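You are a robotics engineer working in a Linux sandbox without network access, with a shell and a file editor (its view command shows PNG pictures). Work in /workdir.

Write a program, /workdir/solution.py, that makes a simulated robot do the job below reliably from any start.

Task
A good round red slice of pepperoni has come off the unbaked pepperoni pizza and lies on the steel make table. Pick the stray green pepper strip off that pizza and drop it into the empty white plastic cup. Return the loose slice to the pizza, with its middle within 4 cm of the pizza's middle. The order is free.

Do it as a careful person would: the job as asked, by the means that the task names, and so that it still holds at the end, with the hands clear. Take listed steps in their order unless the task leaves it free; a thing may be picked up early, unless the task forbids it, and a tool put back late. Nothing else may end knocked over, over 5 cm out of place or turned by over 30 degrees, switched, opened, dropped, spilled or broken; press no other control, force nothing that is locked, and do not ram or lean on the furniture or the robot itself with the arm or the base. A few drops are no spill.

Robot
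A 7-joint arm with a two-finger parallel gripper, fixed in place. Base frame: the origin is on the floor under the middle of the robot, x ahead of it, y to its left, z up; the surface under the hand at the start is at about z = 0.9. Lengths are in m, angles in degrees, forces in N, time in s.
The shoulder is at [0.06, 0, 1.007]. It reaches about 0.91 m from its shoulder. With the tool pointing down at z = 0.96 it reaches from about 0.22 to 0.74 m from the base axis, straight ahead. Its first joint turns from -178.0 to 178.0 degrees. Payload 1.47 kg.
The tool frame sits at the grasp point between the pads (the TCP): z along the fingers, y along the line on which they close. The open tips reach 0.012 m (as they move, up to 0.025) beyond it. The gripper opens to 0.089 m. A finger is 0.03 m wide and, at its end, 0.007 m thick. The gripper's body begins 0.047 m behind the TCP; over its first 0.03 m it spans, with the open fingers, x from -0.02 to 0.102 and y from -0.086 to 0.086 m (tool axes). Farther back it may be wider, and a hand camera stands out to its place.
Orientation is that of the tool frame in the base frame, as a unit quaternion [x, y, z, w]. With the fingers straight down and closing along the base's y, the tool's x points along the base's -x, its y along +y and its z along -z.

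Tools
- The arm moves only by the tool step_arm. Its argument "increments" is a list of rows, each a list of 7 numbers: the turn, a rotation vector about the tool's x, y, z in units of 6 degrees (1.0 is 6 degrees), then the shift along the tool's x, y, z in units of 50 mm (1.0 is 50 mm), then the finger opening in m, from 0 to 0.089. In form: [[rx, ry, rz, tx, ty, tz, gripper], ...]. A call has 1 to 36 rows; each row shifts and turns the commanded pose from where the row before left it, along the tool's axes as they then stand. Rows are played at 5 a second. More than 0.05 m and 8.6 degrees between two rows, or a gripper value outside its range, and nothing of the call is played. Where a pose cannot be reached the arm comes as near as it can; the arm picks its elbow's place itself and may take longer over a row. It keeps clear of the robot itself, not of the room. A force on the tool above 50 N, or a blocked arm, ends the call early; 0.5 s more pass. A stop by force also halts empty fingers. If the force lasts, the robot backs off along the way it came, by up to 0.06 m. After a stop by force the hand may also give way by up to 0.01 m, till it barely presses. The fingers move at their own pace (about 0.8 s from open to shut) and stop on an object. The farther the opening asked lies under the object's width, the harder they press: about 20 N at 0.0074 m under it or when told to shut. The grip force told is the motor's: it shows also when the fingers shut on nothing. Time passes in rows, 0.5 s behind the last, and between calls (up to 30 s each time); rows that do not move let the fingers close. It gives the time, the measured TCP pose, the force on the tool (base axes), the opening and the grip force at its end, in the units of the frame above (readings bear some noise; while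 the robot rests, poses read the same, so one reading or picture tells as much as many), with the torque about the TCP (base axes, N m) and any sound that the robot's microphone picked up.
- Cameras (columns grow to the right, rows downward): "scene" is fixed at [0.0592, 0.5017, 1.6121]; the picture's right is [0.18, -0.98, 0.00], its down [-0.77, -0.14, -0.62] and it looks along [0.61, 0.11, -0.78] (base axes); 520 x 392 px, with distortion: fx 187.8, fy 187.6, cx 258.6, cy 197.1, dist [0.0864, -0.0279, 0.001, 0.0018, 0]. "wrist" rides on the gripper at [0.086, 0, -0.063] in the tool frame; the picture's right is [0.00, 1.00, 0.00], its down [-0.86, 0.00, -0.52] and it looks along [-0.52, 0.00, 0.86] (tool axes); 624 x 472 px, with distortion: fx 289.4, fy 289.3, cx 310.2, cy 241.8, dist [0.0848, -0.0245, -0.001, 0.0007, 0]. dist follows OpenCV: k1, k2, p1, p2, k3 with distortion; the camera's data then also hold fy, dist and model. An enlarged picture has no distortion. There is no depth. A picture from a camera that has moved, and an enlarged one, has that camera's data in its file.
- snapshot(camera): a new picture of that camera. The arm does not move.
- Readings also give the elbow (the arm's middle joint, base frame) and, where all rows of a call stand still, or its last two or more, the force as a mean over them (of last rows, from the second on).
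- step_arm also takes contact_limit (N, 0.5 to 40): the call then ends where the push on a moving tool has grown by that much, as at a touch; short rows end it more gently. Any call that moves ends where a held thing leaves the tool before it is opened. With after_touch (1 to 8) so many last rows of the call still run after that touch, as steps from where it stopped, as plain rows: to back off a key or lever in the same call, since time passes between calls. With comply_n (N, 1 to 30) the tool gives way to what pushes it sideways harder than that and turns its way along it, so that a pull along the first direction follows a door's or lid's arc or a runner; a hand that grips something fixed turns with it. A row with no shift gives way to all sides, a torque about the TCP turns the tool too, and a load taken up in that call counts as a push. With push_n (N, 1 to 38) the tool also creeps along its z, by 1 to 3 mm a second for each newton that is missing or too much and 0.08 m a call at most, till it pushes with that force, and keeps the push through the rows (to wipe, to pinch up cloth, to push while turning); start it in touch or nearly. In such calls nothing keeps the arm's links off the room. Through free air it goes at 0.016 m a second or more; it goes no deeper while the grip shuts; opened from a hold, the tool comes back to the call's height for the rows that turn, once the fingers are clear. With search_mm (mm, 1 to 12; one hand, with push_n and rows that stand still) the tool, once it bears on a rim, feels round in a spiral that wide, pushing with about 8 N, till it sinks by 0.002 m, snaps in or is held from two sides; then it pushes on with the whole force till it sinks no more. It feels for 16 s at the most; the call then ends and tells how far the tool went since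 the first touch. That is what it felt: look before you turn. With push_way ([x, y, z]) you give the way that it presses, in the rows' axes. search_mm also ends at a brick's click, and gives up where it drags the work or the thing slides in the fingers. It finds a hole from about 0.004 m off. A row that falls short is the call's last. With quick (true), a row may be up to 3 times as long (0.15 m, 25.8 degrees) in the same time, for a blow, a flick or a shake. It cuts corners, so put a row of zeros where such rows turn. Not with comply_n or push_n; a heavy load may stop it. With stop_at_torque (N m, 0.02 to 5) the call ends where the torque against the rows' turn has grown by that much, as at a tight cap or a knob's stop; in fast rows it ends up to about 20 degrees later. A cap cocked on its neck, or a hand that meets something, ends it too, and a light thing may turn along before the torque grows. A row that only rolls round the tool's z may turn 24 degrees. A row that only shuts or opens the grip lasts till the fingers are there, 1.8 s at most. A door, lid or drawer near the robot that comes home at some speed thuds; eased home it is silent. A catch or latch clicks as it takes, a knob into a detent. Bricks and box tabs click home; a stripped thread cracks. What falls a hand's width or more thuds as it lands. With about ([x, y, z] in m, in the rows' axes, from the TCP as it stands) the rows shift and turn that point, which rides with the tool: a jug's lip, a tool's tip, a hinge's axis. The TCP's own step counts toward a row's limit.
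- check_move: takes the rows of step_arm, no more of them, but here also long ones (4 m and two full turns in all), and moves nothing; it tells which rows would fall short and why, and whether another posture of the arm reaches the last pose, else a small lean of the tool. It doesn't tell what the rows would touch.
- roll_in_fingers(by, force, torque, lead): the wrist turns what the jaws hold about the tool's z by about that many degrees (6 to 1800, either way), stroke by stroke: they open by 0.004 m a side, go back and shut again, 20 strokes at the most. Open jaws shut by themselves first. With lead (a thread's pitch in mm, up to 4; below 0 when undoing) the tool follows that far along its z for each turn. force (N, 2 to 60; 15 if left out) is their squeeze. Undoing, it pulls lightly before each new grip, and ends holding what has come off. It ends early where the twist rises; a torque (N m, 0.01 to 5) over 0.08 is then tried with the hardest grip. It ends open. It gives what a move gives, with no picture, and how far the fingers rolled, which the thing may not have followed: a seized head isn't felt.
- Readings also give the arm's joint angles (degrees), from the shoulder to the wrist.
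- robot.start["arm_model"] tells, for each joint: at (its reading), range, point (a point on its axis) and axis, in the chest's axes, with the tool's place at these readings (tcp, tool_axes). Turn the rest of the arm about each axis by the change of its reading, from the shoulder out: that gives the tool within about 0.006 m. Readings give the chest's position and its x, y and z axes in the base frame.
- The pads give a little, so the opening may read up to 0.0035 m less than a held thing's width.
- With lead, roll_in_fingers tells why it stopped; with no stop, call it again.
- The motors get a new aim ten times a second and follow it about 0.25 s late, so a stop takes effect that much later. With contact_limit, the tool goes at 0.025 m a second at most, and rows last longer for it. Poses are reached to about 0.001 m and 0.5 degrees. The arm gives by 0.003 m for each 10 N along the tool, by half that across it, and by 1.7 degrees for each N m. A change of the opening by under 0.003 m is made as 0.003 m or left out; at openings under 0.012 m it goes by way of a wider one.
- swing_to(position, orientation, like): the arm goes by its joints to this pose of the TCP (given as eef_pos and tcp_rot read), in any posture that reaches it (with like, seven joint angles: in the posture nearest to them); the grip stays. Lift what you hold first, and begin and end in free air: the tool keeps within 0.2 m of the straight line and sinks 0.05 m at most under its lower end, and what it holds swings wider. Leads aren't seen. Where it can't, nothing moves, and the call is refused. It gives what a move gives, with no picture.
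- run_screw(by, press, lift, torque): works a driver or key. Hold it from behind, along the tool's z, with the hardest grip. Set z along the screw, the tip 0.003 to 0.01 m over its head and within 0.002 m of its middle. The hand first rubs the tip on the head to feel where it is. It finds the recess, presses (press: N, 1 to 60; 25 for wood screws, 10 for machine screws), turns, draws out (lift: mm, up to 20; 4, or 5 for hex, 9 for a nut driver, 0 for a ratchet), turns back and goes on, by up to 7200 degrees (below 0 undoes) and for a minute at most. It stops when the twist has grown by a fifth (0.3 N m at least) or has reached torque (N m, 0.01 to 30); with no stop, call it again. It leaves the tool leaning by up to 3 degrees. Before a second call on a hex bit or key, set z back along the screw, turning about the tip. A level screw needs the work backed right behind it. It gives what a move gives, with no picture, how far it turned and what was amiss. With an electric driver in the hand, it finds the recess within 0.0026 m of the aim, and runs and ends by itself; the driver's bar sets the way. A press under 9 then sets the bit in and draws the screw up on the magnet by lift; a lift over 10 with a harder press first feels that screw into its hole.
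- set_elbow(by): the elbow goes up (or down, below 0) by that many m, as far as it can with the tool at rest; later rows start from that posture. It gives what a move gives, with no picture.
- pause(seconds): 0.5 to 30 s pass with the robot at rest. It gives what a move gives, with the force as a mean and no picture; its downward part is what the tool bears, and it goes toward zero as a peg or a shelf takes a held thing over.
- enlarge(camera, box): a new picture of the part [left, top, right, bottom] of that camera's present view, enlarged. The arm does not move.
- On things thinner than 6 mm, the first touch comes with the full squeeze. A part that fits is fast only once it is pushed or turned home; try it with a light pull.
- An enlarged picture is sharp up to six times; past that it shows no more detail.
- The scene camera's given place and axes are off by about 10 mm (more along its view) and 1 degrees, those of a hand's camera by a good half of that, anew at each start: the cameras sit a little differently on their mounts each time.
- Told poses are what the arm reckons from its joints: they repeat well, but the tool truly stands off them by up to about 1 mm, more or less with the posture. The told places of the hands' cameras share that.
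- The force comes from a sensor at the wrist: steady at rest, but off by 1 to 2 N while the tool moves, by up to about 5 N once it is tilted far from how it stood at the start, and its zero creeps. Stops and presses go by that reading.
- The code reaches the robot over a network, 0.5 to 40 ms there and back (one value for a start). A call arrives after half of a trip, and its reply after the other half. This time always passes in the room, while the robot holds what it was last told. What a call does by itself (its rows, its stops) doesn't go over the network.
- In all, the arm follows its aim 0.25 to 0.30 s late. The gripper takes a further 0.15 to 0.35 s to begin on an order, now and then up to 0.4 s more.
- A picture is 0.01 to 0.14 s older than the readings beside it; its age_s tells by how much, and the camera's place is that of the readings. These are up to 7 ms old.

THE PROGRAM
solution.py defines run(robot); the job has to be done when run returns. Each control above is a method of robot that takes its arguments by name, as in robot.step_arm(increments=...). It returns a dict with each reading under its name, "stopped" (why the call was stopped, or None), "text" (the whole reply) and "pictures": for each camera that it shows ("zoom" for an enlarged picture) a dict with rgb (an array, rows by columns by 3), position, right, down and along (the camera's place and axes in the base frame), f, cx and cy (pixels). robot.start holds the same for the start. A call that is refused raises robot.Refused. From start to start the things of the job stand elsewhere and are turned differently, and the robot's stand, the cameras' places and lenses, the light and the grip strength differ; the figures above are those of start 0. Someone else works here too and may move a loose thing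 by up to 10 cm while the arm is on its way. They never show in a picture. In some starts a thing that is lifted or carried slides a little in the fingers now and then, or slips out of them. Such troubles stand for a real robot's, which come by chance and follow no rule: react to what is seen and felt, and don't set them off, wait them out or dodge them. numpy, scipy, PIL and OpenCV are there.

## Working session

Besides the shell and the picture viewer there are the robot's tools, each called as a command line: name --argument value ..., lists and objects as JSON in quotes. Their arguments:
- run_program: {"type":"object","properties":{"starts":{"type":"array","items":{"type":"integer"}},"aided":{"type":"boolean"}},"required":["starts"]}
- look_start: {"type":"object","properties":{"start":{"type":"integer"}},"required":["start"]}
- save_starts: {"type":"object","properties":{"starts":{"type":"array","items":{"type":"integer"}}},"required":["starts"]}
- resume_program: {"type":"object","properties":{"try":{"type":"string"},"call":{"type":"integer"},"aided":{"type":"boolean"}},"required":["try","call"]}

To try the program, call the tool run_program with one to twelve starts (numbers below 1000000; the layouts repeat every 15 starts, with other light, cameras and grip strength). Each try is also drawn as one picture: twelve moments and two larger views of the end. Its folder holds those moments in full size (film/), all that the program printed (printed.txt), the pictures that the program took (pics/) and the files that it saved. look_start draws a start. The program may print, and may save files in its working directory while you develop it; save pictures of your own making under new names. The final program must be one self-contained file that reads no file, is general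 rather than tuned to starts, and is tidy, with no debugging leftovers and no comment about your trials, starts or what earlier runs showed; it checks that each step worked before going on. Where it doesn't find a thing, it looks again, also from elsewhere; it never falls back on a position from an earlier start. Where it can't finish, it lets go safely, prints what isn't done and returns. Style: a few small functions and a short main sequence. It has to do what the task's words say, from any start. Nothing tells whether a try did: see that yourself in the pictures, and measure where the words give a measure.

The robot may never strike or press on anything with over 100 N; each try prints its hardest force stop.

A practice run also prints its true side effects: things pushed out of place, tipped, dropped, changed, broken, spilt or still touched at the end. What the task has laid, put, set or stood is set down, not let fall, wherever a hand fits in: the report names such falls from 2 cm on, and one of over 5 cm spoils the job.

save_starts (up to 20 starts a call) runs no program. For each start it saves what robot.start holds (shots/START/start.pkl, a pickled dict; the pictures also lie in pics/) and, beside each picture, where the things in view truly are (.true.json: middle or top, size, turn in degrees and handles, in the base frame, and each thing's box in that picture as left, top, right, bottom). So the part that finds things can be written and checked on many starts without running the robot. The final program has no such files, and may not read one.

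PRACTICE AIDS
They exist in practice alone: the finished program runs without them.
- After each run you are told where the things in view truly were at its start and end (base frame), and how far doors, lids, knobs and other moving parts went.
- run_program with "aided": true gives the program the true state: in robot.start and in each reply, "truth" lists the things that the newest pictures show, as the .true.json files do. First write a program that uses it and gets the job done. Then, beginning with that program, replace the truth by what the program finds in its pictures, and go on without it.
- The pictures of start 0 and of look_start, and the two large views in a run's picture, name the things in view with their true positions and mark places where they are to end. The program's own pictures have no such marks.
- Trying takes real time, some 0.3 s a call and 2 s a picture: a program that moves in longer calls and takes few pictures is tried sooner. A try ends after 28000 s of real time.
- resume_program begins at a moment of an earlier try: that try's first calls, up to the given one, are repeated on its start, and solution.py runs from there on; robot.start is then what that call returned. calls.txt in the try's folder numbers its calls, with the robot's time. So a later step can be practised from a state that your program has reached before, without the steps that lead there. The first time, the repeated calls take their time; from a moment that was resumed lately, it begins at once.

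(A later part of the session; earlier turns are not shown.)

run_program --starts '[200,201,202,203,204,205,206,207,208,209,210,211]'

```text
start 200: the program ran to its end; ended at 173 s after 93 calls; force stops 0; side effects: none; picture: runs/031_start200/film.png
truly, at the start (base frame, m): green pepper strip middle [0.218, 0.453, 0.916], turned -51.0 degrees; cheese cup middle [0.619, 0.282, 0.945], turned -111.0 degrees; pepperoni slice middle [0.463, 0.149, 0.901], turned 114.0 degrees; unbaked pepperoni pizza middle [0.222, 0.528, 0.909], turned 20.0 degrees
truly, at the end (base frame, m): cheese cup middle [0.619, 0.282, 0.945], turned -111.0 degrees; pepperoni slice middle [0.224, 0.529, 0.916], turned 161.0 degrees; unbaked pepperoni pizza middle [0.222, 0.527, 0.909], turned 20.0 degrees; pizza screen middle [0.222, 0.528, 0.902], turned -45.0 degrees; infrared thermometer middle [0.531, 0.605, 0.916], turned 155.0 degrees; infrared thermometer button middle [0.54, 0.624, 0.935], slid to -0.0 (shut 0.0, open 0.002)
truly, parts that move: make table right drawer slides from 0 (shut) to 343 (open) mm: 0 at the start, 0 to 0 on the way, 0 at the end; infrared thermometer button slides from 0 (shut) to 2 (open) mm: -0 at the start, -0 to -0 on the way, -0 at the end; takeaway wing box lid turns from 0 (shut) to 150 (open) degrees: -0 at the start, -0 to -0 on the way, -0 at the end; ticket print button slides from 0 (shut) to 2 (open) mm: -0 at the start, -0 to -0 on the way, -0 at the end; ticket printer lid turns from 0 (shut) to 88 (open) degrees: -0 at the start, -0 to -0 on the way, -0 at the end

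start 201: the program ran to its end; ended at 105 s after 56 calls; force stops 0; side effects: none; picture: runs/031_start201/film.png
truly, at the start (base frame, m): green pepper strip middle [0.204, 0.402, 0.916], turned -51.0 degrees; cheese cup middle [0.696, 0.294, 0.945], turned 83.0 degrees; pepperoni slice middle [0.53, 0.182, 0.901], turned 17.0 degrees; unbaked pepperoni pizza middle [0.208, 0.477, 0.909], turned 20.0 degrees; pizza screen middle [0.208, 0.477, 0.902], turned -45.0 degrees
truly, at the end (base frame, m): green pepper strip middle [0.695, 0.303, 0.908], turned -30.0 degrees; cheese cup middle [0.696, 0.294, 0.945], turned 83.0 degrees; pepperoni slice middle [0.206, 0.478, 0.916], turned 68.0 degrees; unbaked pepperoni pizza middle [0.207, 0.476, 0.909], turned 20.0 degrees; pizza screen middle [0.208, 0.477, 0.902], turned -45.0 degrees; infrared thermometer middle [0.517, 0.555, 0.916], turned 155.0 degrees; infrared thermometer button middle [0.526, 0.574, 0.935], slid to -0.0 (shut 0.0, open 0.002)
truly, parts that move: make table right drawer slides from 0 (shut) to 343 (open) mm: 0 at the start, 0 to 0 on the way, 0 at the end; infrared thermometer button slides from 0 (shut) to 2 (open) mm: -0 at the start, -0 to -0 on the way, -0 at the end; ticket print button slides from 0 (shut) to 2 (open) mm: -0 at the start, -0 to -0 on the way, -0 at the end; takeaway wing box lid turns from 0 (shut) to 150 (open) degrees: -0 at the start, -0 to -0 on the way, -0 at the end

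start 202: the program ran to its end; ended at 131 s after 74 calls; force stops 0; side effects: none; picture: runs/031_start202/film.png
truly, at the start (base frame, m): green pepper strip middle [0.321, 0.421, 0.916], turned -51.0 degrees; cheese cup middle [0.51, 0.147, 0.945], turned -138.0 degrees; pepperoni slice middle [0.582, 0.271, 0.901], turned 12.0 degrees; unbaked pepperoni pizza middle [0.324, 0.496, 0.909], turned 20.0 degrees; pizza screen middle [0.324, 0.496, 0.902], turned -45.0 degrees
truly, at the end (base frame, m): cheese cup middle [0.51, 0.147, 0.945], turned -138.0 degrees; pepperoni slice middle [0.328, 0.495, 0.916], turned 45.0 degrees; unbaked pepperoni pizza middle [0.325, 0.496, 0.909], turned 20.0 degrees; pizza screen middle [0.325, 0.496, 0.902], turned -45.0 degrees; infrared thermometer middle [0.634, 0.574, 0.916], turned 155.0 degrees; infrared thermometer button middle [0.643, 0.593, 0.935], slid to -0.0 (shut 0.0, open 0.002)
truly, parts that move: make table right drawer slides from 0 (shut) to 343 (open) mm: 0 at the start, 0 to 0 on the way, 0 at the end; infrared thermometer button slides from 0 (shut) to 2 (open) mm: -0 at the start, -0 to -0 on the way, -0 at the end; takeaway wing box lid turns from 0 (shut) to 150 (open) degrees: -0 at the start, -0 to -0 on the way, -0 at the end; ticket print button slides from 0 (shut) to 2 (open) mm: -0 at the start, -0 to -0 on the way, -0 at the end

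start 203: the program ran to its end; ended at 137 s after 76 calls; force stops 0; side effects: none; picture: runs/031_start203/film.png
truly, at the start (base frame, m): green pepper strip middle [0.257, 0.344, 0.916], turned -51.0 degrees; cheese cup middle [0.675, 0.222, 0.945], turned -18.0 degrees; pepperoni slice middle [0.496, 0.085, 0.901], turned 110.0 degrees; unbaked pepperoni pizza middle [0.261, 0.418, 0.909], turned 20.0 degrees; takeaway wing box lid middle [0.65, -0.015, 0.958], turned to -0.0 degrees (shut 0.0, open 150.0); takeaway wing box middle [0.651, -0.014, 0.92], turned -45.0 degrees
truly, at the end (base frame, m): cheese cup middle [0.675, 0.222, 0.945], turned -18.0 degrees; pepperoni slice middle [0.26, 0.414, 0.916], turned 151.0 degrees; unbaked pepperoni pizza middle [0.259, 0.417, 0.909], turned 19.0 degrees; pizza screen middle [0.261, 0.418, 0.902], turned -45.0 degrees; infrared thermometer middle [0.57, 0.496, 0.916], turned 155.0 degrees; infrared thermometer button middle [0.579, 0.515, 0.935], slid to -0.0 (shut 0.0, open 0.002)
truly, parts that move: takeaway wing box lid turns from 0 (shut) to 150 (open) degrees: -0 at the start, -0 to -0 on the way, -0 at the end; make table right drawer slides from 0 (shut) to 343 (open) mm: 0 at the start, 0 to 0 on the way, 0 at the end; infrared thermometer button slides from 0 (shut) to 2 (open) mm: -0 at the start, -0 to -0 on the way, -0 at the end; ticket printer lid turns from 0 (shut) to 88 (open) degrees: -0 at the start, -0 to -0 on the way, -0 at the end

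start 204: the program ran to its end; ended at 99 s after 54 calls; force stops 0; side effects: none; picture: runs/031_start204/film.png
truly, at the start (base frame, m): green pepper strip middle [0.288, 0.384, 0.916], turned -51.0 degrees; cheese cup middle [0.644, 0.213, 0.945], turned -98.0 degrees; pepperoni slice middle [0.478, 0.06, 0.901], turned 65.0 degrees; unbaked pepperoni pizza middle [0.291, 0.458, 0.909], turned 20.0 degrees; pizza screen middle [0.291, 0.458, 0.902], turned -45.0 degrees
truly, at the end (base frame, m): cheese cup middle [0.644, 0.213, 0.945], turned -98.0 degrees; pepperoni slice middle [0.291, 0.459, 0.916], turned 121.0 degrees; unbaked pepperoni pizza middle [0.291, 0.458, 0.909], turned 20.0 degrees; pizza screen middle [0.291, 0.458, 0.902], turned -45.0 degrees; make table right drawer middle [0.326, 0.397, 0.764], slid to 0.0 (shut 0.0, open 0.343); infrared thermometer middle [0.6, 0.536, 0.916], turned 155.0 degrees; infrared thermometer button middle [0.609, 0.555, 0.935], slid to -0.0 (shut 0.0, open 0.002)
truly, parts that move: make table right drawer slides from 0 (shut) to 343 (open) mm: 0 at the start, 0 to 0 on the way, 0 at the end; infrared thermometer button slides from 0 (shut) to 2 (open) mm: -0 at the start, -0 to -0 on the way, -0 at the end; takeaway wing box lid turns from 0 (shut) to 150 (open) degrees: -0 at the start, -0 to -0 on the way, -0 at the end; ticket printer lid turns from 0 (shut) to 88 (open) degrees: -0 at the start, -0 to -0 on the way, -0 at the end

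start 205: the program ran to its end; ended at 136 s after 74 calls; force stops 0; side effects: none; picture: runs/031_start205/film.png
truly, at the start (base frame, m): green pepper strip middle [0.323, 0.419, 0.916], turned -51.0 degrees; cheese cup middle [0.746, 0.304, 0.945], turned 8.0 degrees; pepperoni slice middle [0.571, 0.183, 0.901], turned 106.0 degrees; unbaked pepperoni pizza middle [0.326, 0.494, 0.909], turned 20.0 degrees
truly, at the end (base frame, m): cheese cup middle [0.746, 0.304, 0.945], turned 8.0 degrees; pepperoni slice middle [0.329, 0.495, 0.916], turned 149.0 degrees; unbaked pepperoni pizza middle [0.326, 0.494, 0.909], turned 20.0 degrees; pizza screen middle [0.326, 0.494, 0.902], turned -45.0 degrees; infrared thermometer middle [0.636, 0.572, 0.916], turned 155.0 degrees
truly, parts that move: make table right drawer slides from 0 (shut) to 343 (open) mm: 0 at the start, 0 to 0 on the way, 0 at the end; infrared thermometer button slides from 0 (shut) to 2 (open) mm: -0 at the start, -0 to -0 on the way, -0 at the end; takeaway wing box lid turns from 0 (shut) to 150 (open) degrees: -0 at the start, -0 to -0 on the way, -0 at the end; ticket print button slides from 0 (shut) to 2 (open) mm: -0 at the start, -0 to -0 on the way, -0 at the end

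start 206: the program ran to its end; ended at 97 s after 57 calls; force stops 0; side effects: none; picture: runs/031_start206/film.png
truly, at the start (base frame, m): green pepper strip middle [0.167, 0.365, 0.916], turned -51.0 degrees; cheese cup middle [0.396, 0.273, 0.945], turned -152.0 degrees; pepperoni slice middle [0.525, 0.165, 0.901], turned -160.0 degrees; unbaked pepperoni pizza middle [0.17, 0.439, 0.909], turned 20.0 degrees; takeaway wing box lid middle [0.65, -0.015, 0.958], turned to -0.0 degrees (shut 0.0, open 150.0); takeaway wing box middle [0.651, -0.014, 0.92], turned -45.0 degrees
truly, at the end (base frame, m): green pepper strip middle [0.395, 0.283, 0.912], turned -148.0 degrees; cheese cup middle [0.396, 0.273, 0.945], turned -152.0 degrees; pepperoni slice middle [0.174, 0.436, 0.916], turned -103.0 degrees; unbaked pepperoni pizza middle [0.17, 0.439, 0.909], turned 20.0 degrees; pizza screen middle [0.17, 0.439, 0.902], turned -45.0 degrees; infrared thermometer middle [0.48, 0.517, 0.916], turned 155.0 degrees; infrared thermometer button middle [0.488, 0.536, 0.935], slid to -0.0 (shut 0.0, open 0.002)
truly, parts that move: takeaway wing box lid turns from 0 (shut) to 150 (open) degrees: -0 at the start, -0 to -0 on the way, -0 at the end; make table right drawer slides from 0 (shut) to 343 (open) mm: 0 at the start, 0 to 0 on the way, 0 at the end; infrared thermometer button slides from 0 (shut) to 2 (open) mm: -0 at the start, -0 to -0 on the way, -0 at the end; ticket printer lid turns from 0 (shut) to 88 (open) degrees: -0 at the start, -0 to -0 on the way, -0 at the end

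start 207: the program ran to its end; ended at 132 s after 73 calls; force stops 0; side effects: none; picture: runs/031_start207/film.png
truly, at the start (base frame, m): green pepper strip middle [0.224, 0.377, 0.916], turned -51.0 degrees; cheese cup middle [0.54, 0.125, 0.945], turned -133.0 degrees; pepperoni slice middle [0.461, 0.247, 0.901], turned 127.0 degrees; unbaked pepperoni pizza middle [0.228, 0.451, 0.909], turned 20.0 degrees; pizza screen middle [0.228, 0.451, 0.902], turned -45.0 degrees; infrared thermometer button middle [0.546, 0.548, 0.935], slid to -0.0 (shut 0.0, open 0.002); infrared thermometer middle [0.537, 0.529, 0.916], turned 155.0 degrees; make table right drawer middle [0.291, 0.361, 0.764], slid to 0.0 (shut 0.0, open 0.343)
truly, at the end (base frame, m): cheese cup middle [0.54, 0.125, 0.945], turned -133.0 degrees; pepperoni slice middle [0.227, 0.451, 0.916], turned 163.0 degrees; unbaked pepperoni pizza middle [0.227, 0.45, 0.909], turned 19.0 degrees; pizza screen middle [0.228, 0.451, 0.902], turned -45.0 degrees; infrared thermometer middle [0.537, 0.529, 0.916], turned 155.0 degrees; infrared thermometer button middle [0.546, 0.548, 0.935], slid to -0.0 (shut 0.0, open 0.002)
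truly, parts that move: infrared thermometer button slides from 0 (shut) to 2 (open) mm: -0 at the start, -0 to -0 on the way, -0 at the end; make table right drawer slides from 0 (shut) to 343 (open) mm: 0 at the start, 0 to 0 on the way, 0 at the end; takeaway wing box lid turns from 0 (shut) to 150 (open) degrees: -0 at the start, -0 to -0 on the way, -0 at the end; ticket print button slides from 0 (shut) to 2 (open) mm: -0 at the start, -0 to -0 on the way, -0 at the end

start 208: the program ran to its end; ended at 93 s after 55 calls; force stops 0; side effects: none; picture: runs/031_start208/film.png
truly, at the start (base frame, m): green pepper strip middle [0.157, 0.515, 0.916], turned -51.0 degrees; cheese cup middle [0.496, 0.482, 0.945], turned 25.0 degrees; pepperoni slice middle [0.323, 0.247, 0.901], turned -28.0 degrees; unbaked pepperoni pizza middle [0.16, 0.589, 0.909], turned 20.0 degrees; pizza screen middle [0.16, 0.589, 0.902], turned -45.0 degrees
truly, at the end (base frame, m): green pepper strip middle [0.49, 0.492, 0.908], turned -167.0 degrees; cheese cup middle [0.496, 0.482, 0.945], turned 25.0 degrees; pepperoni slice middle [0.157, 0.589, 0.916], turned 14.0 degrees; unbaked pepperoni pizza middle [0.159, 0.588, 0.909], turned 19.0 degrees; pizza screen middle [0.16, 0.589, 0.902], turned -45.0 degrees; infrared thermometer middle [0.47, 0.667, 0.916], turned 155.0 degrees; infrared thermometer button middle [0.478, 0.686, 0.935], slid to -0.0 (shut 0.0, open 0.002)
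truly, parts that move: make table right drawer slides from 0 (shut) to 343 (open) mm: 0 at the start, 0 to 0 on the way, 0 at the end; infrared thermometer button slides from 0 (shut) to 2 (open) mm: -0 at the start, -0 to -0 on the way, -0 at the end; takeaway wing box lid turns from 0 (shut) to 150 (open) degrees: -0 at the start, -0 to -0 on the way, -0 at the end; ticket print button slides from 0 (shut) to 2 (open) mm: -0 at the start, -0 to -0 on the way, -0 at the end

start 209: the program ran to its end; ended at 99 s after 54 calls; force stops 0; side effects: none; picture: runs/031_start209/film.png
truly, at the start (base frame, m): green pepper strip middle [0.261, 0.459, 0.916], turned -51.0 degrees; cheese cup middle [0.582, 0.185, 0.945], turned 78.0 degrees; pepperoni slice middle [0.396, 0.163, 0.901], turned -81.0 degrees; unbaked pepperoni pizza middle [0.264, 0.533, 0.909], turned 20.0 degrees
truly, at the end (base frame, m): cheese cup middle [0.582, 0.185, 0.945], turned 78.0 degrees; pepperoni slice middle [0.261, 0.535, 0.916], turned -39.0 degrees; unbaked pepperoni pizza middle [0.263, 0.532, 0.909], turned 19.0 degrees; pizza screen middle [0.264, 0.533, 0.902], turned -45.0 degrees; make table right drawer middle [0.326, 0.397, 0.764], slid to 0.0 (shut 0.0, open 0.343); infrared thermometer middle [0.574, 0.611, 0.916], turned 155.0 degrees; infrared thermometer button middle [0.582, 0.63, 0.935], slid to -0.0 (shut 0.0, open 0.002)
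truly, parts that move: make table right drawer slides from 0 (shut) to 343 (open) mm: 0 at the start, 0 to 0 on the way, 0 at the end; infrared thermometer button slides from 0 (shut) to 2 (open) mm: -0 at the start, -0 to -0 on the way, -0 at the end; takeaway wing box lid turns from 0 (shut) to 150 (open) degrees: -0 at the start, -0 to -0 on the way, -0 at the end; ticket print button slides from 0 (shut) to 2 (open) mm: -0 at the start, -0 to -0 on the way, -0 at the end

start 210: the program ran to its end; ended at 128 s after 74 calls; force stops 0; side effects: none; picture: runs/031_start210/film.png
truly, at the start (base frame, m): green pepper strip middle [0.301, 0.428, 0.916], turned -51.0 degrees; cheese cup middle [0.653, 0.349, 0.945], turned 40.0 degrees; pepperoni slice middle [0.488, 0.194, 0.901], turned 86.0 degrees; unbaked pepperoni pizza middle [0.305, 0.503, 0.909], turned 20.0 degrees; pizza screen middle [0.305, 0.503, 0.902], turned -45.0 degrees
truly, at the end (base frame, m): cheese cup middle [0.653, 0.349, 0.945], turned 40.0 degrees; pepperoni slice middle [0.306, 0.499, 0.915], turned 121.0 degrees; unbaked pepperoni pizza middle [0.305, 0.503, 0.909], turned 20.0 degrees; pizza screen middle [0.305, 0.503, 0.902], turned -45.0 degrees; make table right drawer middle [0.361, 0.361, 0.764], slid to 0.0 (shut 0.0, open 0.343); infrared thermometer middle [0.614, 0.58, 0.916], turned 155.0 degrees; infrared thermometer button middle [0.623, 0.599, 0.935], slid to -0.0 (shut 0.0, open 0.002)
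truly, parts that move: make table right drawer slides from 0 (shut) to 343 (open) mm: 0 at the start, 0 to 0 on the way, 0 at the end; infrared thermometer button slides from 0 (shut) to 2 (open) mm: -0 at the start, -0 to -0 on the way, -0 at the end; takeaway wing box lid turns from 0 (shut) to 150 (open) degrees: -0 at the start, -0 to -0 on the way, -0 at the end; ticket printer lid turns from 0 (shut) to 88 (open) degrees: -0 at the start, -0 to -0 on the way, -0 at the end; pizza box lid turns from 0 (shut) to 115 (open) degrees: -0 at the start, -0 to -0 on the way, -0 at the end; make table left drawer slides from 0 (shut) to 343 (open) mm: 0 at the start, 0 to 0 on the way, 0 at the end

start 211: the program ran to its end; ended at 94 s after 54 calls; force stops 0; side effects: none; picture: runs/031_start211/film.png
truly, at the start (base frame, m): green pepper strip middle [0.355, 0.387, 0.916], turned -51.0 degrees; cheese cup middle [0.686, 0.263, 0.945], turned 14.0 degrees; pepperoni slice middle [0.569, 0.315, 0.901], turned 143.0 degrees; unbaked pepperoni pizza middle [0.358, 0.462, 0.909], turned 20.0 degrees
truly, at the end (base frame, m): cheese cup middle [0.686, 0.263, 0.945], turned 13.0 degrees; pepperoni slice middle [0.358, 0.46, 0.916], turned 174.0 degrees; unbaked pepperoni pizza middle [0.358, 0.462, 0.909], turned 20.0 degrees; pizza screen middle [0.359, 0.462, 0.902], turned -45.0 degrees; make table right drawer middle [0.361, 0.432, 0.764], slid to 0.0 (shut 0.0, open 0.343); infrared thermometer middle [0.668, 0.539, 0.916], turned 155.0 degrees; infrared thermometer button middle [0.677, 0.558, 0.935], slid to -0.0 (shut 0.0, open 0.002)
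truly, parts that move: make table right drawer slides from 0 (shut) to 343 (open) mm: 0 at the start, 0 to 0 on the way, 0 at the end; infrared thermometer button slides from 0 (shut) to 2 (open) mm: -0 at the start, -0 to -0 on the way, -0 at the end; takeaway wing box lid turns from 0 (shut) to 150 (open) degrees: -0 at the start, -0 to -0 on the way, -0 at the end; ticket print button slides from 0 (shut) to 2 (open) mm: -0 at the start, -0 to -0 on the way, -0 at the end
```

```bash
cd /workdir && for s in 200 201 202 203 204 205 206 207 208 209 210 211; do echo "== $s: $(cat runs/031_start$s/printed.txt | tr '\n' ' ')"; done; ls runs/031_start202 runs/031_start202/pics; cut -c1-220 runs/031_start202/calls.txt
```

```text
== 200: 
== 201: 
== 202: 
== 203: 
== 204: 
== 205: 
== 206: 
== 207: 
== 208: 
== 209: 
== 210: 
== 211: 
runs/031_start202:
calls.txt
film
film.png
pics
printed.txt
solution.py

runs/031_start202/pics:
000_scene.json
000_scene.png
000_wrist.json
000_wrist.png
002_wrist.json
002_wrist.png
005_wrist.json
005_wrist.png
007_wrist.json
007_wrist.png
009_wrist.json
009_wrist.png
015_wrist.json
015_wrist.png
026_wrist.json
026_wrist.png
034_wrist.json
034_wrist.png
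037_wrist.json
037_wrist.png
038_scene.json
038_scene.png
040_wrist.json
040_wrist.png
046_wrist.json
046_wrist.png
052_scene.json
052_scene.png
062_wrist.json
062_wrist.png
063_scene.json
063_scene.png
065_wrist.json
065_wrist.png
071_wrist.json
071_wrist.png
077_scene.json
077_scene.png
081_wrist.json
081_wrist.png
091_wrist.json
091_wrist.png
1 4.9 s step_arm
2 4.9 s snapshot
3 8.0 s step_arm
4 8.0 s snapshot
5 10.9 s step_arm
6 11.0 s snapshot
7 12.3 s step_arm
8 12.3 s snapshot
9 15.1 s step_arm
10 16.7 s step_arm
11 21.1 s step_arm
12 21.1 s snapshot
13 21.8 s step_arm
14 23.0 s step_arm
15 26.4 s step_arm
16 27.1 s step_arm
17 28.2 s step_arm
18 29.4 s step_arm
19 30.5 s step_arm
20 34.3 s step_arm
21 34.3 s snapshot
22 35.1 s step_arm
23 38.9 s step_arm
24 40.2 s step_arm
25 41.4 s step_arm
26 43.1 s step_arm
27 44.6 s step_arm
28 44.6 s snapshot
29 48.4 s step_arm
30 48.4 s snapshot
31 49.2 s snapshot
32 52.0 s step_arm
33 52.0 s snapshot
34 56.2 s step_arm
35 58.4 s step_arm
36 63.3 s step_arm
37 63.3 s snapshot
38 64.1 s step_arm
39 64.8 s step_arm
40 72.6 s step_arm
41 76.0 s step_arm
42 76.0 s snapshot
43 77.5 s step_arm
44 79.2 s step_arm
45 82.0 s step_arm
46 83.2 s step_arm
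47 84.3 s step_arm
48 87.1 s step_arm
49 88.4 s step_arm
50 88.4 s snapshot
51 89.3 s snapshot
52 91.6 s step_arm
53 91.6 s snapshot
54 97.3 s step_arm
55 98.6 s step_arm
56 103.4 s step_arm
57 103.4 s snapshot
58 104.9 s step_arm
59 105.6 s step_arm
60 113.4 s step_arm
61 114.6 s step_arm
62 114.6 s snapshot
63 115.9 s step_arm
64 117.4 s step_arm
65 119.8 s step_arm
66 119.8 s snapshot
67 121.3 s step_arm
68 123.2 s step_arm
69 123.9 s step_arm
70 125.2 s step_arm
71 126.8 s step_arm
72 130.1 s step_arm
73 131.4 s step_arm
74 131.5 s snapshot
```

View /workdir/runs/031_start202/film.png

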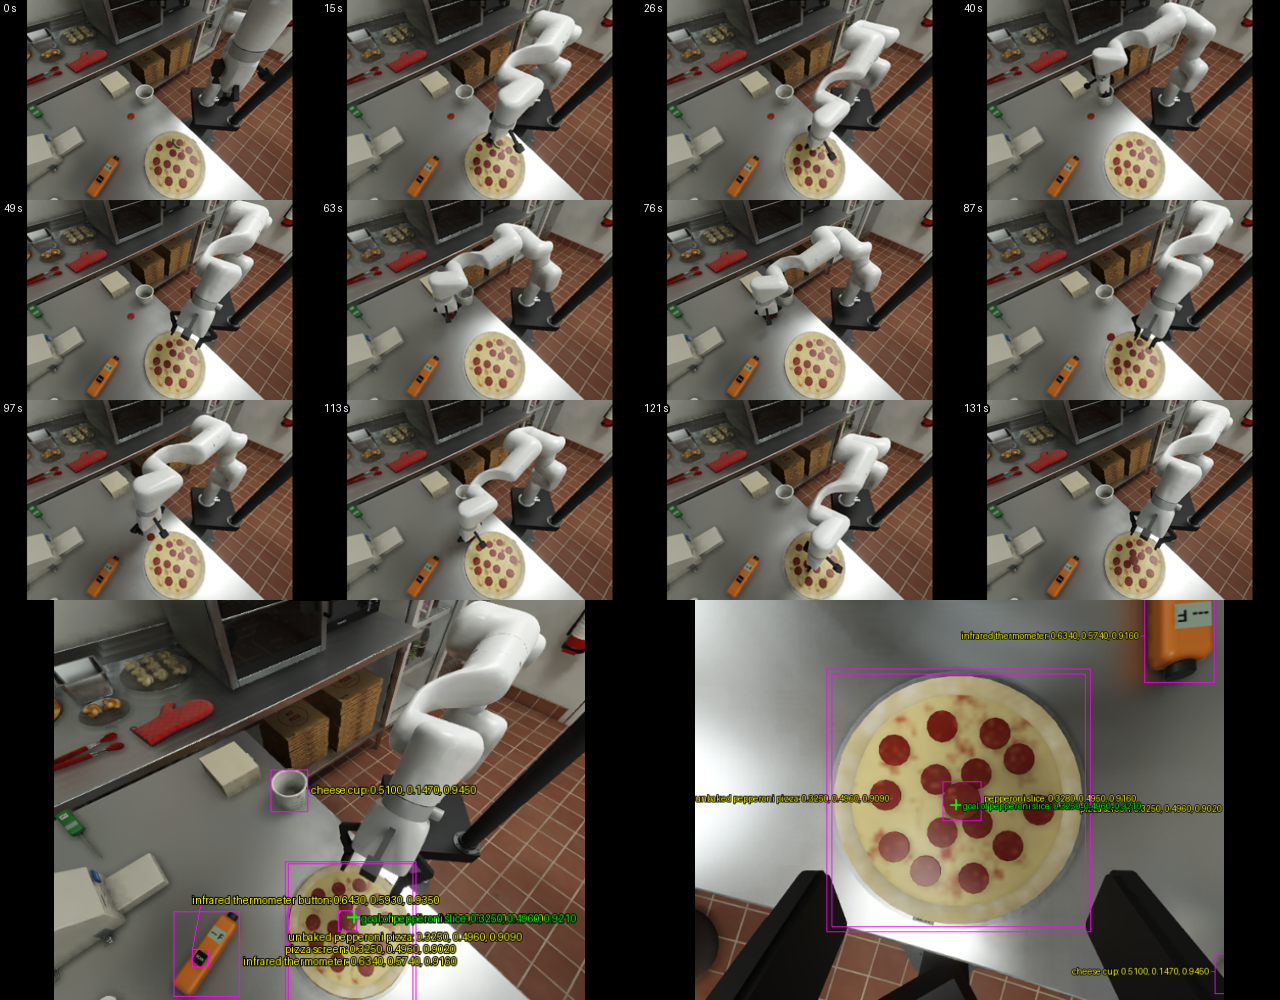

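```bash
cd /workdir && cat sheet.py; for s in 200 203 205 207 210; do echo "== $s"; awk '{printf "%s:%s%s ", $1,$2,($4=="snapshot"?"S":"")}' runs/031_start$s/calls.txt; echo; ls runs/031_start$s/pics/*.png | xargs -n1 basename | tr '\n' ' '; echo; done; cat runs/031_start200/pics/034_wrist.json 2>/dev/null | head -40
```

```text
import sys,glob,cv2,numpy as np
def sheet(files,out,n=4,w=468):
    ims=[]
    for f in files:
        a=cv2.imread(f) if isinstance(f,str) else f
        a=cv2.resize(a,(w,int(w*472/624)),interpolation=cv2.INTER_AREA)
        if isinstance(f,str): cv2.putText(a,f.split('/')[1][:14]+' '+f.split('/')[-1][:5],(3,14),0,0.5,(0,255,255),1)
        ims.append(a)
    while len(ims)%n: ims.append(np.zeros_like(ims[0]))
    cv2.imwrite(out,np.vstack([np.hstack(ims[i:i+n]) for i in range(0,len(ims),n)]))
if __name__=='__main__':
    sheet(sys.argv[1:],'sheet.png',w=400)
== 200
1:6.0 2:6.0S 3:9.6 4:9.6S 5:13.0 6:13.0S 7:14.4 8:14.4S 9:17.2 10:18.8 11:23.1 12:23.1S 13:23.9 14:25.1 15:28.5 16:29.2 17:31.1 18:32.3 19:33.4 20:37.2 21:37.2S 22:38.0 23:41.8 24:42.9 25:44.1 26:46.4 27:48.8 28:48.8S 29:52.2 30:52.2S 31:53.0S 32:56.3 33:56.3S 34:61.1 35:62.5 36:67.4 37:67.4S 38:68.2 39:69.0 40:76.7 41:78.8 42:78.8S 43:80.3 44:81.1 45:82.5 46:83.6 47:84.8 48:88.0 49:89.5 50:89.5S 51:90.3S 52:93.5 53:93.5S 54:99.1 55:100.6 56:105.6 57:105.6S 58:106.3 59:107.1 60:114.8 61:116.9 62:117.0S 63:118.4 64:119.1 65:120.3 66:121.6 67:125.4 68:126.7 69:126.7S 70:127.5S 71:130.7 72:130.7S 73:135.0 74:136.3 75:141.3 76:141.3S 77:142.1 78:142.8 79:150.6 80:152.6 81:152.7S 82:154.0 83:155.7 84:160.9 85:160.9S 86:162.5 87:164.6 88:165.3 89:166.5 90:167.8 91:171.3 92:172.7 93:172.7S 
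000_scene.png 000_wrist.png 003_wrist.png 005_wrist.png 008_wrist.png 010_wrist.png 015_wrist.png 027_wrist.png 036_wrist.png 038_wrist.png 039_scene.png 041_wrist.png 047_wrist.png 053_scene.png 062_wrist.png 063_scene.png 065_wrist.png 071_wrist.png 077_scene.png 085_wrist.png 086_scene.png 088_wrist.png 093_wrist.png 100_scene.png 105_wrist.png 114_wrist.png 
== 203
1:5.6 2:5.6S 3:9.0 4:9.0S 5:10.1 6:10.2S 7:13.5 8:13.5S 9:14.8 10:14.8S 11:17.6 12:19.2 13:23.6 14:23.6S 15:24.4 16:25.5 17:28.8 18:29.6 19:31.0 20:32.1 21:33.3 22:38.0 23:38.0S 24:38.9 25:42.4 26:43.6 27:44.8 28:46.3 29:47.8 30:47.8S 31:51.2 32:51.2S 33:52.1S 34:55.2 35:55.2S 36:60.1 37:61.5 38:66.5 39:66.5S 40:67.3 41:68.0 42:75.8 43:77.9 44:77.9S 45:79.2 46:81.0 47:82.2 48:83.3 49:84.5 50:87.7 51:89.2 52:89.2S 53:90.0S 54:92.4 55:92.4S 56:97.2 57:98.6 58:103.6 59:103.6S 60:104.4 61:105.1 62:112.9 63:115.4 64:115.4S 65:116.7 66:118.5 67:122.8 68:122.8S 69:124.5 70:128.4 71:129.2 72:130.6 73:131.9 74:136.0 75:137.4 76:137.4S 
000_scene.png 000_wrist.png 003_wrist.png 005_wrist.png 007_wrist.png 010_wrist.png 012_wrist.png 017_wrist.png 029_wrist.png 037_wrist.png 040_wrist.png 041_scene.png 043_wrist.png 049_wrist.png 055_scene.png 065_wrist.png 066_scene.png 068_wrist.png 074_wrist.png 080_scene.png 085_wrist.png 094_wrist.png 
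== 205
1:4.9 2:5.0S 3:8.7 4:8.8S 5:12.2 6:12.2S 7:13.6 8:13.6S 9:17.1 10:18.7 11:23.1 12:23.1S 13:23.9 14:25.1 15:28.8 16:29.6 17:31.5 18:32.7 19:33.9 20:36.3 21:38.7 22:40.6 23:40.7S 24:43.0 25:43.0S 26:44.2 27:44.3S 28:46.8 29:48.4 30:53.4 31:53.4S 32:54.2 33:55.0 34:62.8 35:64.5 36:65.3 37:66.7 38:67.9 39:69.2 40:72.2 41:72.3S 42:73.2 43:76.2 44:77.3 45:78.5 46:79.8 47:81.4 48:81.4S 49:84.8 50:84.9S 51:85.7S 52:88.6 53:88.7S 54:93.5 55:94.9 56:99.9 57:99.9S 58:100.7 59:101.5 60:109.3 61:112.0 62:112.1S 63:115.2 64:117.0 65:121.6 66:121.6S 67:123.2 68:126.8 69:127.5 70:128.7 71:130.1 72:134.1 73:135.5 74:135.5S 
000_scene.png 000_wrist.png 002_wrist.png 005_wrist.png 007_wrist.png 009_wrist.png 015_wrist.png 029_wrist.png 031_wrist.png 033_wrist.png 039_wrist.png 051_wrist.png 060_wrist.png 063_wrist.png 064_scene.png 066_wrist.png 072_wrist.png 078_scene.png 083_wrist.png 092_wrist.png 
== 207
1:5.1 2:5.1S 3:8.6 4:8.7S 5:11.9 6:11.9S 7:13.3 8:13.3S 9:16.1 10:17.6 11:22.0 12:22.0S 13:22.7 14:23.8 15:26.8 16:27.5 17:29.4 18:30.5 19:31.6 20:35.9 21:36.0S 22:36.8 23:40.5 24:41.6 25:42.8 26:44.4 27:45.9 28:45.9S 29:49.8 30:49.8S 31:50.6S 32:53.9 33:53.9S 34:58.8 35:60.1 36:65.8 37:65.8S 38:66.5 39:67.3 40:75.0 41:77.6 42:77.7S 43:79.1 44:80.8 45:82.0 46:83.1 47:86.4 48:87.9 49:88.0S 50:88.8S 51:91.2 52:91.3S 53:95.4 54:96.7 55:101.7 56:101.7S 57:102.4 58:103.1 59:110.9 60:112.9 61:112.9S 62:114.2 63:115.9 64:119.6 65:119.6S 66:121.1 67:124.4 68:125.2 69:126.3 70:127.6 71:130.9 72:132.2 73:132.3S 
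000_scene.png 000_wrist.png 003_wrist.png 005_wrist.png 008_wrist.png 010_wrist.png 015_wrist.png 027_wrist.png 035_wrist.png 038_wrist.png 039_scene.png 041_wrist.png 047_wrist.png 053_scene.png 061_wrist.png 062_scene.png 064_wrist.png 070_wrist.png 076_scene.png 081_wrist.png 090_wrist.png 
== 210
1:5.1 2:5.1S 3:8.3 4:8.3S 5:11.3 6:11.3S 7:12.5 8:12.5S 9:15.6 10:17.1 11:21.5 12:21.5S 13:22.3 14:23.4 15:26.9 16:27.6 17:29.5 18:30.7 19:31.8 20:34.0 21:36.2 22:38.3 23:38.3S 24:40.3 25:40.3S 26:41.5 27:41.5S 28:43.6 29:45.1 30:50.1 31:50.1S 32:50.9 33:51.6 34:59.4 35:61.0 36:61.8 37:63.5 38:64.6 39:66.0 40:68.3 41:68.4S 42:69.2 43:72.6 44:73.7 45:74.9 46:76.2 47:77.7 48:77.7S 49:80.7 50:80.7S 51:81.6S 52:84.3 53:84.3S 54:89.2 55:90.5 56:95.5 57:95.5S 58:96.2 59:97.0 60:104.8 61:107.4 62:107.5S 63:108.7 64:110.5 65:114.7 66:114.7S 67:116.1 68:119.5 69:120.2 70:121.4 71:122.7 72:126.7 73:128.0 74:128.0S 
000_scene.png 000_wrist.png 003_wrist.png 005_wrist.png 008_wrist.png 010_wrist.png 015_wrist.png 029_wrist.png 032_wrist.png 034_wrist.png 039_wrist.png 051_wrist.png 060_wrist.png 062_wrist.png 063_scene.png 065_wrist.png 071_wrist.png 077_scene.png 082_wrist.png 092_wrist.png 
```

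View /workdir/runs/031_start200/film.png

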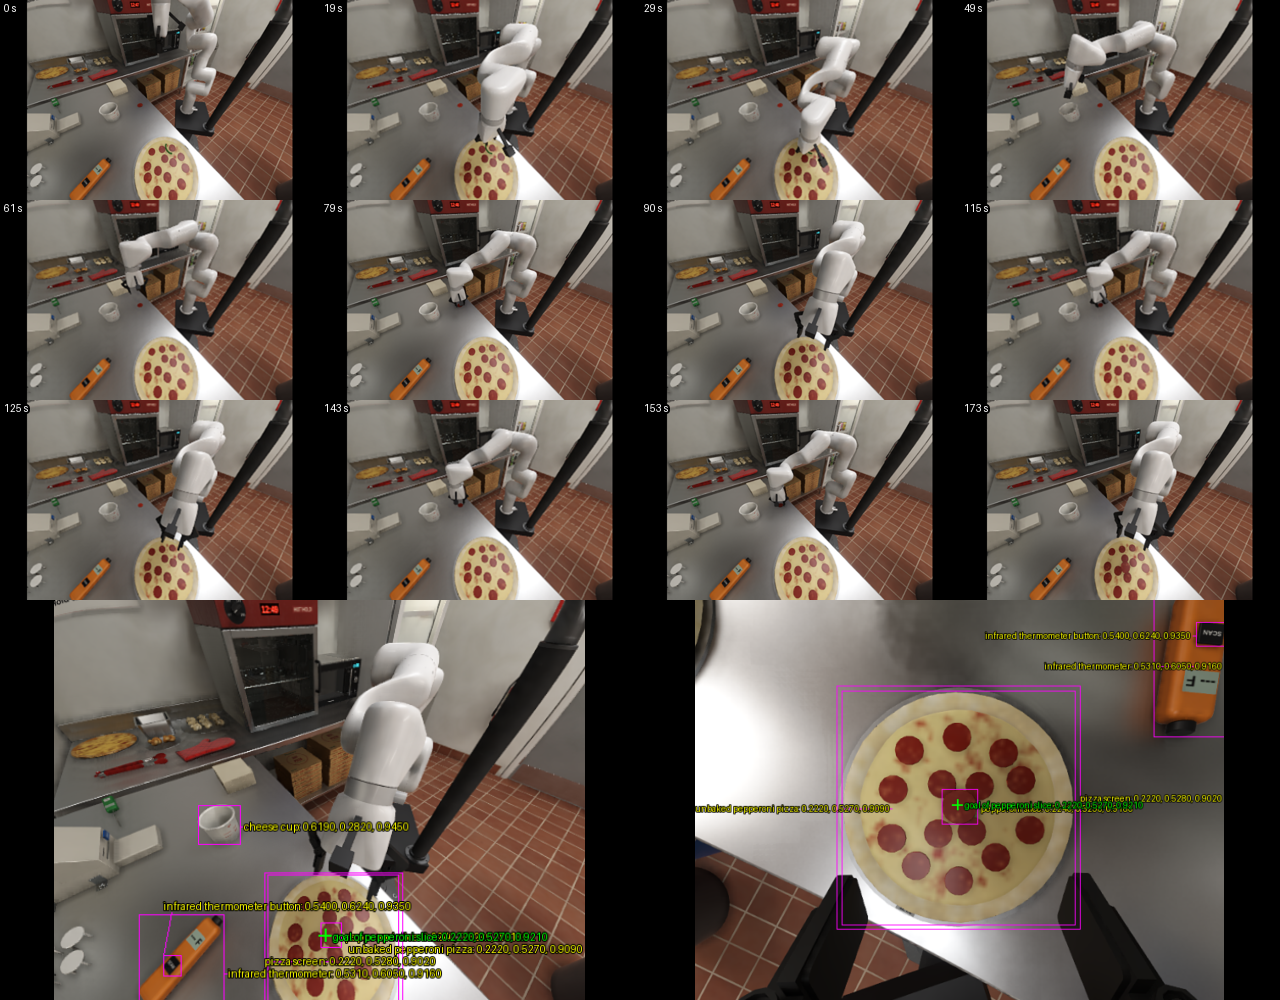

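```bash
cd /workdir && cat shim.py; cat main.py shim.py > solution.py; cat ev2.py; cat ev3.py
```

```text
def _log(*a):
    open("trace.txt", "a").write(" ".join(str(x) for x in a) + "\n")
def _r(x):
    if isinstance(x, Find): return f"{np.round(x.at,3).tolist()} s{x.score:.2f} y{x.yaw:.0f}"
    if isinstance(x, Grasp): return f"tw{x.twist:.0f} ti{x.tilt} sh{x.shift*1000:.0f} g{x.gap*1000:.0f}"
    if isinstance(x, np.ndarray): return np.round(x, 3).tolist()
    if isinstance(x, (list, tuple)): return [_r(y) for y in x]
    return x
_play = Hand.play
def _p(self, rows, **k):
    s = _play(self, rows, **k); n = self.now
    tip = n["eef_pos"] + Rot.from_quat(n["tcp_rot"]).apply(tips(self.tilt))
    _log(f"  t{n['clock']:.0f} n{len(rows)}", np.round(tip, 4).tolist(), f"tw{self.twist:.0f} l{self.lean:.0f} g{n['finger_gap']*1000:.1f}/{self.gap*1000:.1f} f{n['gripper_force']} Fz{n['force'][2]}", (s or "")[:40])
    return s
Hand.play = _p
def _wrap(owner, name):
    f = owner[name] if isinstance(owner, dict) else getattr(owner, name)
    def g(*a, **k):
        r = f(*a, **k)
        _log(name, a[1] if name == "seek" else "", _r(r[2] if name == "match" else r))
        return r
    if isinstance(owner, dict): owner[name] = g
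    else: setattr(owner, name, g)
for _n in ("find_pizza", "find_cup", "find_strip", "strip_in_cup", "seek", "straddle", "pick_strip", "choose_grasp", "carry_slice", "cup_in_way"):
    _wrap(globals(), _n)
_wrap(Toppings, "find_added"); _wrap(Toppings, "find_slice")
import sys,glob,re,numpy as np
for d in sorted(glob.glob(f'runs/{sys.argv[1]}_*')):
    out=[];pz=None;prev=''
    for l in open(d+'/trace.txt'):
        if l.startswith('seek pizza'): pz=np.array(eval(l[l.index('['):l.index(']')+1]))
        if l.startswith('seek loose'):
            p=np.array(eval(l[l.index('['):l.index(']')+1])); out.append('r%.0f'%(np.linalg.norm((p-pz)[:2])*1000))
        if l.startswith('choose_grasp'): w=l.split(); out.append(w[1][2:]+('C' if w[2]!='ti0' else '')+('s' if w[3]!='sh0' else '')+('' if w[4] in('g52','g36') else w[4]))
        if l.startswith('UNDER'): out.append('u'+'/'.join(l.split()[1:]))
        if l.startswith('straddle'): out.append('S'+l.split()[-1][0]+'z%.0f'%(float(prev.split(']')[0].split(',')[-1])*1000-900) if prev.startswith('  t') else 'S'+l.split()[-1][0])
        if l.startswith('LIFT'): out.append('L'+l.split()[-1][0])
        if l.startswith('RELEASE'): out.append('|')
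        prev=l
    print(d,' '.join(out))
import sys,glob,re,numpy as np
for d in sorted(glob.glob(f'runs/{sys.argv[1]}_*')):
    print(d);out=[];pz=cup=None;prev=''
    for l in open(d+'/trace.txt'):
        v=lambda: np.array(eval(l[l.index('['):l.index(']')+1]))
        if l.startswith('seek pizza'): pz=v()
        if l.startswith('seek cup'): cup=v()
        if l.startswith('seek pepper'):
            p=v(); out.append('c%.0f p%.0f'%(np.linalg.norm((p-cup)[:2])*1000,np.linalg.norm((p-pz)[:2])*1000))
        if l.startswith('choose_grasp'): out.append(' '.join(l.split()[1:]))
        if l.startswith('straddle'): out.append('S'+l.split()[-1][0]+('z%.0f'%(float(prev.split(']')[0].split(',')[-1])*1000-900) if prev.startswith('  t') else ''))
        if l.startswith('pick_strip'): out.append('P'+l.split()[-1][0]+' '+' '.join(prev.split()[7:9])+'\n')
        if l.startswith('RELEASE'): out.append(l)
        if l.startswith('strip_in_cup  True'): out.append('INCUP\n')
        prev=l
    print(' '.join(out), open(d+'/printed.txt').read()[-200:])
```

run_program --starts '[200,202,203,207]'

```text
start 200: the program ran to its end; ended at 99 s after 54 calls; force stops 0; side effects: none; picture: runs/032_start200/film.png
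truly, at the start (base frame, m): green pepper strip middle [0.218, 0.453, 0.916], turned -51.0 degrees; cheese cup middle [0.619, 0.282, 0.945], turned -111.0 degrees; pepperoni slice middle [0.463, 0.149, 0.901], turned 114.0 degrees; unbaked pepperoni pizza middle [0.222, 0.528, 0.909], turned 20.0 degrees
truly, at the end (base frame, m): cheese cup middle [0.619, 0.282, 0.945], turned -111.0 degrees; pepperoni slice middle [0.221, 0.527, 0.916], turned 166.0 degrees; unbaked pepperoni pizza middle [0.221, 0.526, 0.909], turned 19.0 degrees; pizza screen middle [0.222, 0.528, 0.902], turned -45.0 degrees; infrared thermometer middle [0.531, 0.605, 0.916], turned 155.0 degrees; infrared thermometer button middle [0.54, 0.624, 0.935], slid to -0.0 (shut 0.0, open 0.002)
truly, parts that move: make table right drawer slides from 0 (shut) to 343 (open) mm: 0 at the start, 0 to 0 on the way, 0 at the end; infrared thermometer button slides from 0 (shut) to 2 (open) mm: -0 at the start, -0 to -0 on the way, -0 at the end; takeaway wing box lid turns from 0 (shut) to 150 (open) degrees: -0 at the start, -0 to -0 on the way, -0 at the end; ticket print button slides from 0 (shut) to 2 (open) mm: -0 at the start, -0 to -0 on the way, -0 at the end; ticket printer lid turns from 0 (shut) to 88 (open) degrees: -0 at the start, -0 to -0 on the way, -0 at the end

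start 202: the program ran to its end; ended at 93 s after 54 calls; force stops 0; side effects: none; picture: runs/032_start202/film.png
truly, at the start (base frame, m): green pepper strip middle [0.321, 0.421, 0.916], turned -51.0 degrees; cheese cup middle [0.51, 0.147, 0.945], turned -138.0 degrees; pepperoni slice middle [0.582, 0.271, 0.901], turned 12.0 degrees; unbaked pepperoni pizza middle [0.324, 0.496, 0.909], turned 20.0 degrees; pizza screen middle [0.324, 0.496, 0.902], turned -45.0 degrees
truly, at the end (base frame, m): green pepper strip middle [0.515, 0.125, 0.912], turned -165.0 degrees; cheese cup middle [0.51, 0.147, 0.945], turned -138.0 degrees; pepperoni slice middle [0.328, 0.496, 0.916], turned 46.0 degrees; unbaked pepperoni pizza middle [0.324, 0.496, 0.909], turned 20.0 degrees; pizza screen middle [0.324, 0.496, 0.902], turned -45.0 degrees; infrared thermometer middle [0.634, 0.574, 0.916], turned 155.0 degrees; infrared thermometer button middle [0.643, 0.593, 0.935], slid to -0.0 (shut 0.0, open 0.002)
truly, parts that move: make table right drawer slides from 0 (shut) to 343 (open) mm: 0 at the start, 0 to 0 on the way, 0 at the end; infrared thermometer button slides from 0 (shut) to 2 (open) mm: -0 at the start, -0 to -0 on the way, -0 at the end; takeaway wing box lid turns from 0 (shut) to 150 (open) degrees: -0 at the start, -0 to -0 on the way, -0 at the end; ticket print button slides from 0 (shut) to 2 (open) mm: -0 at the start, -0 to -0 on the way, -0 at the end

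start 203: the program ran to its end; ended at 136 s after 76 calls; force stops 0; side effects: none; picture: runs/032_start203/film.png
truly, at the start (base frame, m): green pepper strip middle [0.257, 0.344, 0.916], turned -51.0 degrees; cheese cup middle [0.675, 0.222, 0.945], turned -18.0 degrees; pepperoni slice middle [0.496, 0.085, 0.901], turned 110.0 degrees; unbaked pepperoni pizza middle [0.261, 0.418, 0.909], turned 20.0 degrees; takeaway wing box lid middle [0.65, -0.015, 0.958], turned to -0.0 degrees (shut 0.0, open 150.0); takeaway wing box middle [0.651, -0.014, 0.92], turned -45.0 degrees
truly, at the end (base frame, m): cheese cup middle [0.675, 0.222, 0.945], turned -18.0 degrees; pepperoni slice middle [0.261, 0.413, 0.915], turned 161.0 degrees; unbaked pepperoni pizza middle [0.259, 0.417, 0.909], turned 19.0 degrees; pizza screen middle [0.261, 0.418, 0.902], turned -45.0 degrees; infrared thermometer middle [0.57, 0.496, 0.916], turned 155.0 degrees; infrared thermometer button middle [0.579, 0.515, 0.935], slid to -0.0 (shut 0.0, open 0.002)
truly, parts that move: takeaway wing box lid turns from 0 (shut) to 150 (open) degrees: -0 at the start, -0 to -0 on the way, -0 at the end; make table right drawer slides from 0 (shut) to 343 (open) mm: 0 at the start, 0 to 0 on the way, 0 at the end; infrared thermometer button slides from 0 (shut) to 2 (open) mm: -0 at the start, -0 to -0 on the way, -0 at the end; ticket printer lid turns from 0 (shut) to 88 (open) degrees: -0 at the start, -0 to -0 on the way, -0 at the end

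start 207: the program ran to its end; ended at 153 s after 92 calls; force stops 0; side effects: none; picture: runs/032_start207/film.png
truly, at the start (base frame, m): green pepper strip middle [0.224, 0.377, 0.916], turned -51.0 degrees; cheese cup middle [0.54, 0.125, 0.945], turned -133.0 degrees; pepperoni slice middle [0.461, 0.247, 0.901], turned 127.0 degrees; unbaked pepperoni pizza middle [0.228, 0.451, 0.909], turned 20.0 degrees; pizza screen middle [0.228, 0.451, 0.902], turned -45.0 degrees; infrared thermometer button middle [0.546, 0.548, 0.935], slid to -0.0 (shut 0.0, open 0.002); infrared thermometer middle [0.537, 0.529, 0.916], turned 155.0 degrees; make table right drawer middle [0.291, 0.361, 0.764], slid to 0.0 (shut 0.0, open 0.343)
truly, at the end (base frame, m): cheese cup middle [0.54, 0.125, 0.945], turned -133.0 degrees; pepperoni slice middle [0.229, 0.449, 0.916], turned 163.0 degrees; unbaked pepperoni pizza middle [0.227, 0.451, 0.909], turned 20.0 degrees; pizza screen middle [0.228, 0.451, 0.902], turned -45.0 degrees; infrared thermometer middle [0.537, 0.529, 0.916], turned 155.0 degrees; infrared thermometer button middle [0.546, 0.548, 0.935], slid to -0.0 (shut 0.0, open 0.002)
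truly, parts that move: infrared thermometer button slides from 0 (shut) to 2 (open) mm: -0 at the start, -0 to -0 on the way, -0 at the end; make table right drawer slides from 0 (shut) to 343 (open) mm: 0 at the start, 0 to 0 on the way, 0 at the end; takeaway wing box lid turns from 0 (shut) to 150 (open) degrees: -0 at the start, -0 to -0 on the way, -0 at the end; ticket print button slides from 0 (shut) to 2 (open) mm: -0 at the start, -0 to -0 on the way, -0 at the end
```

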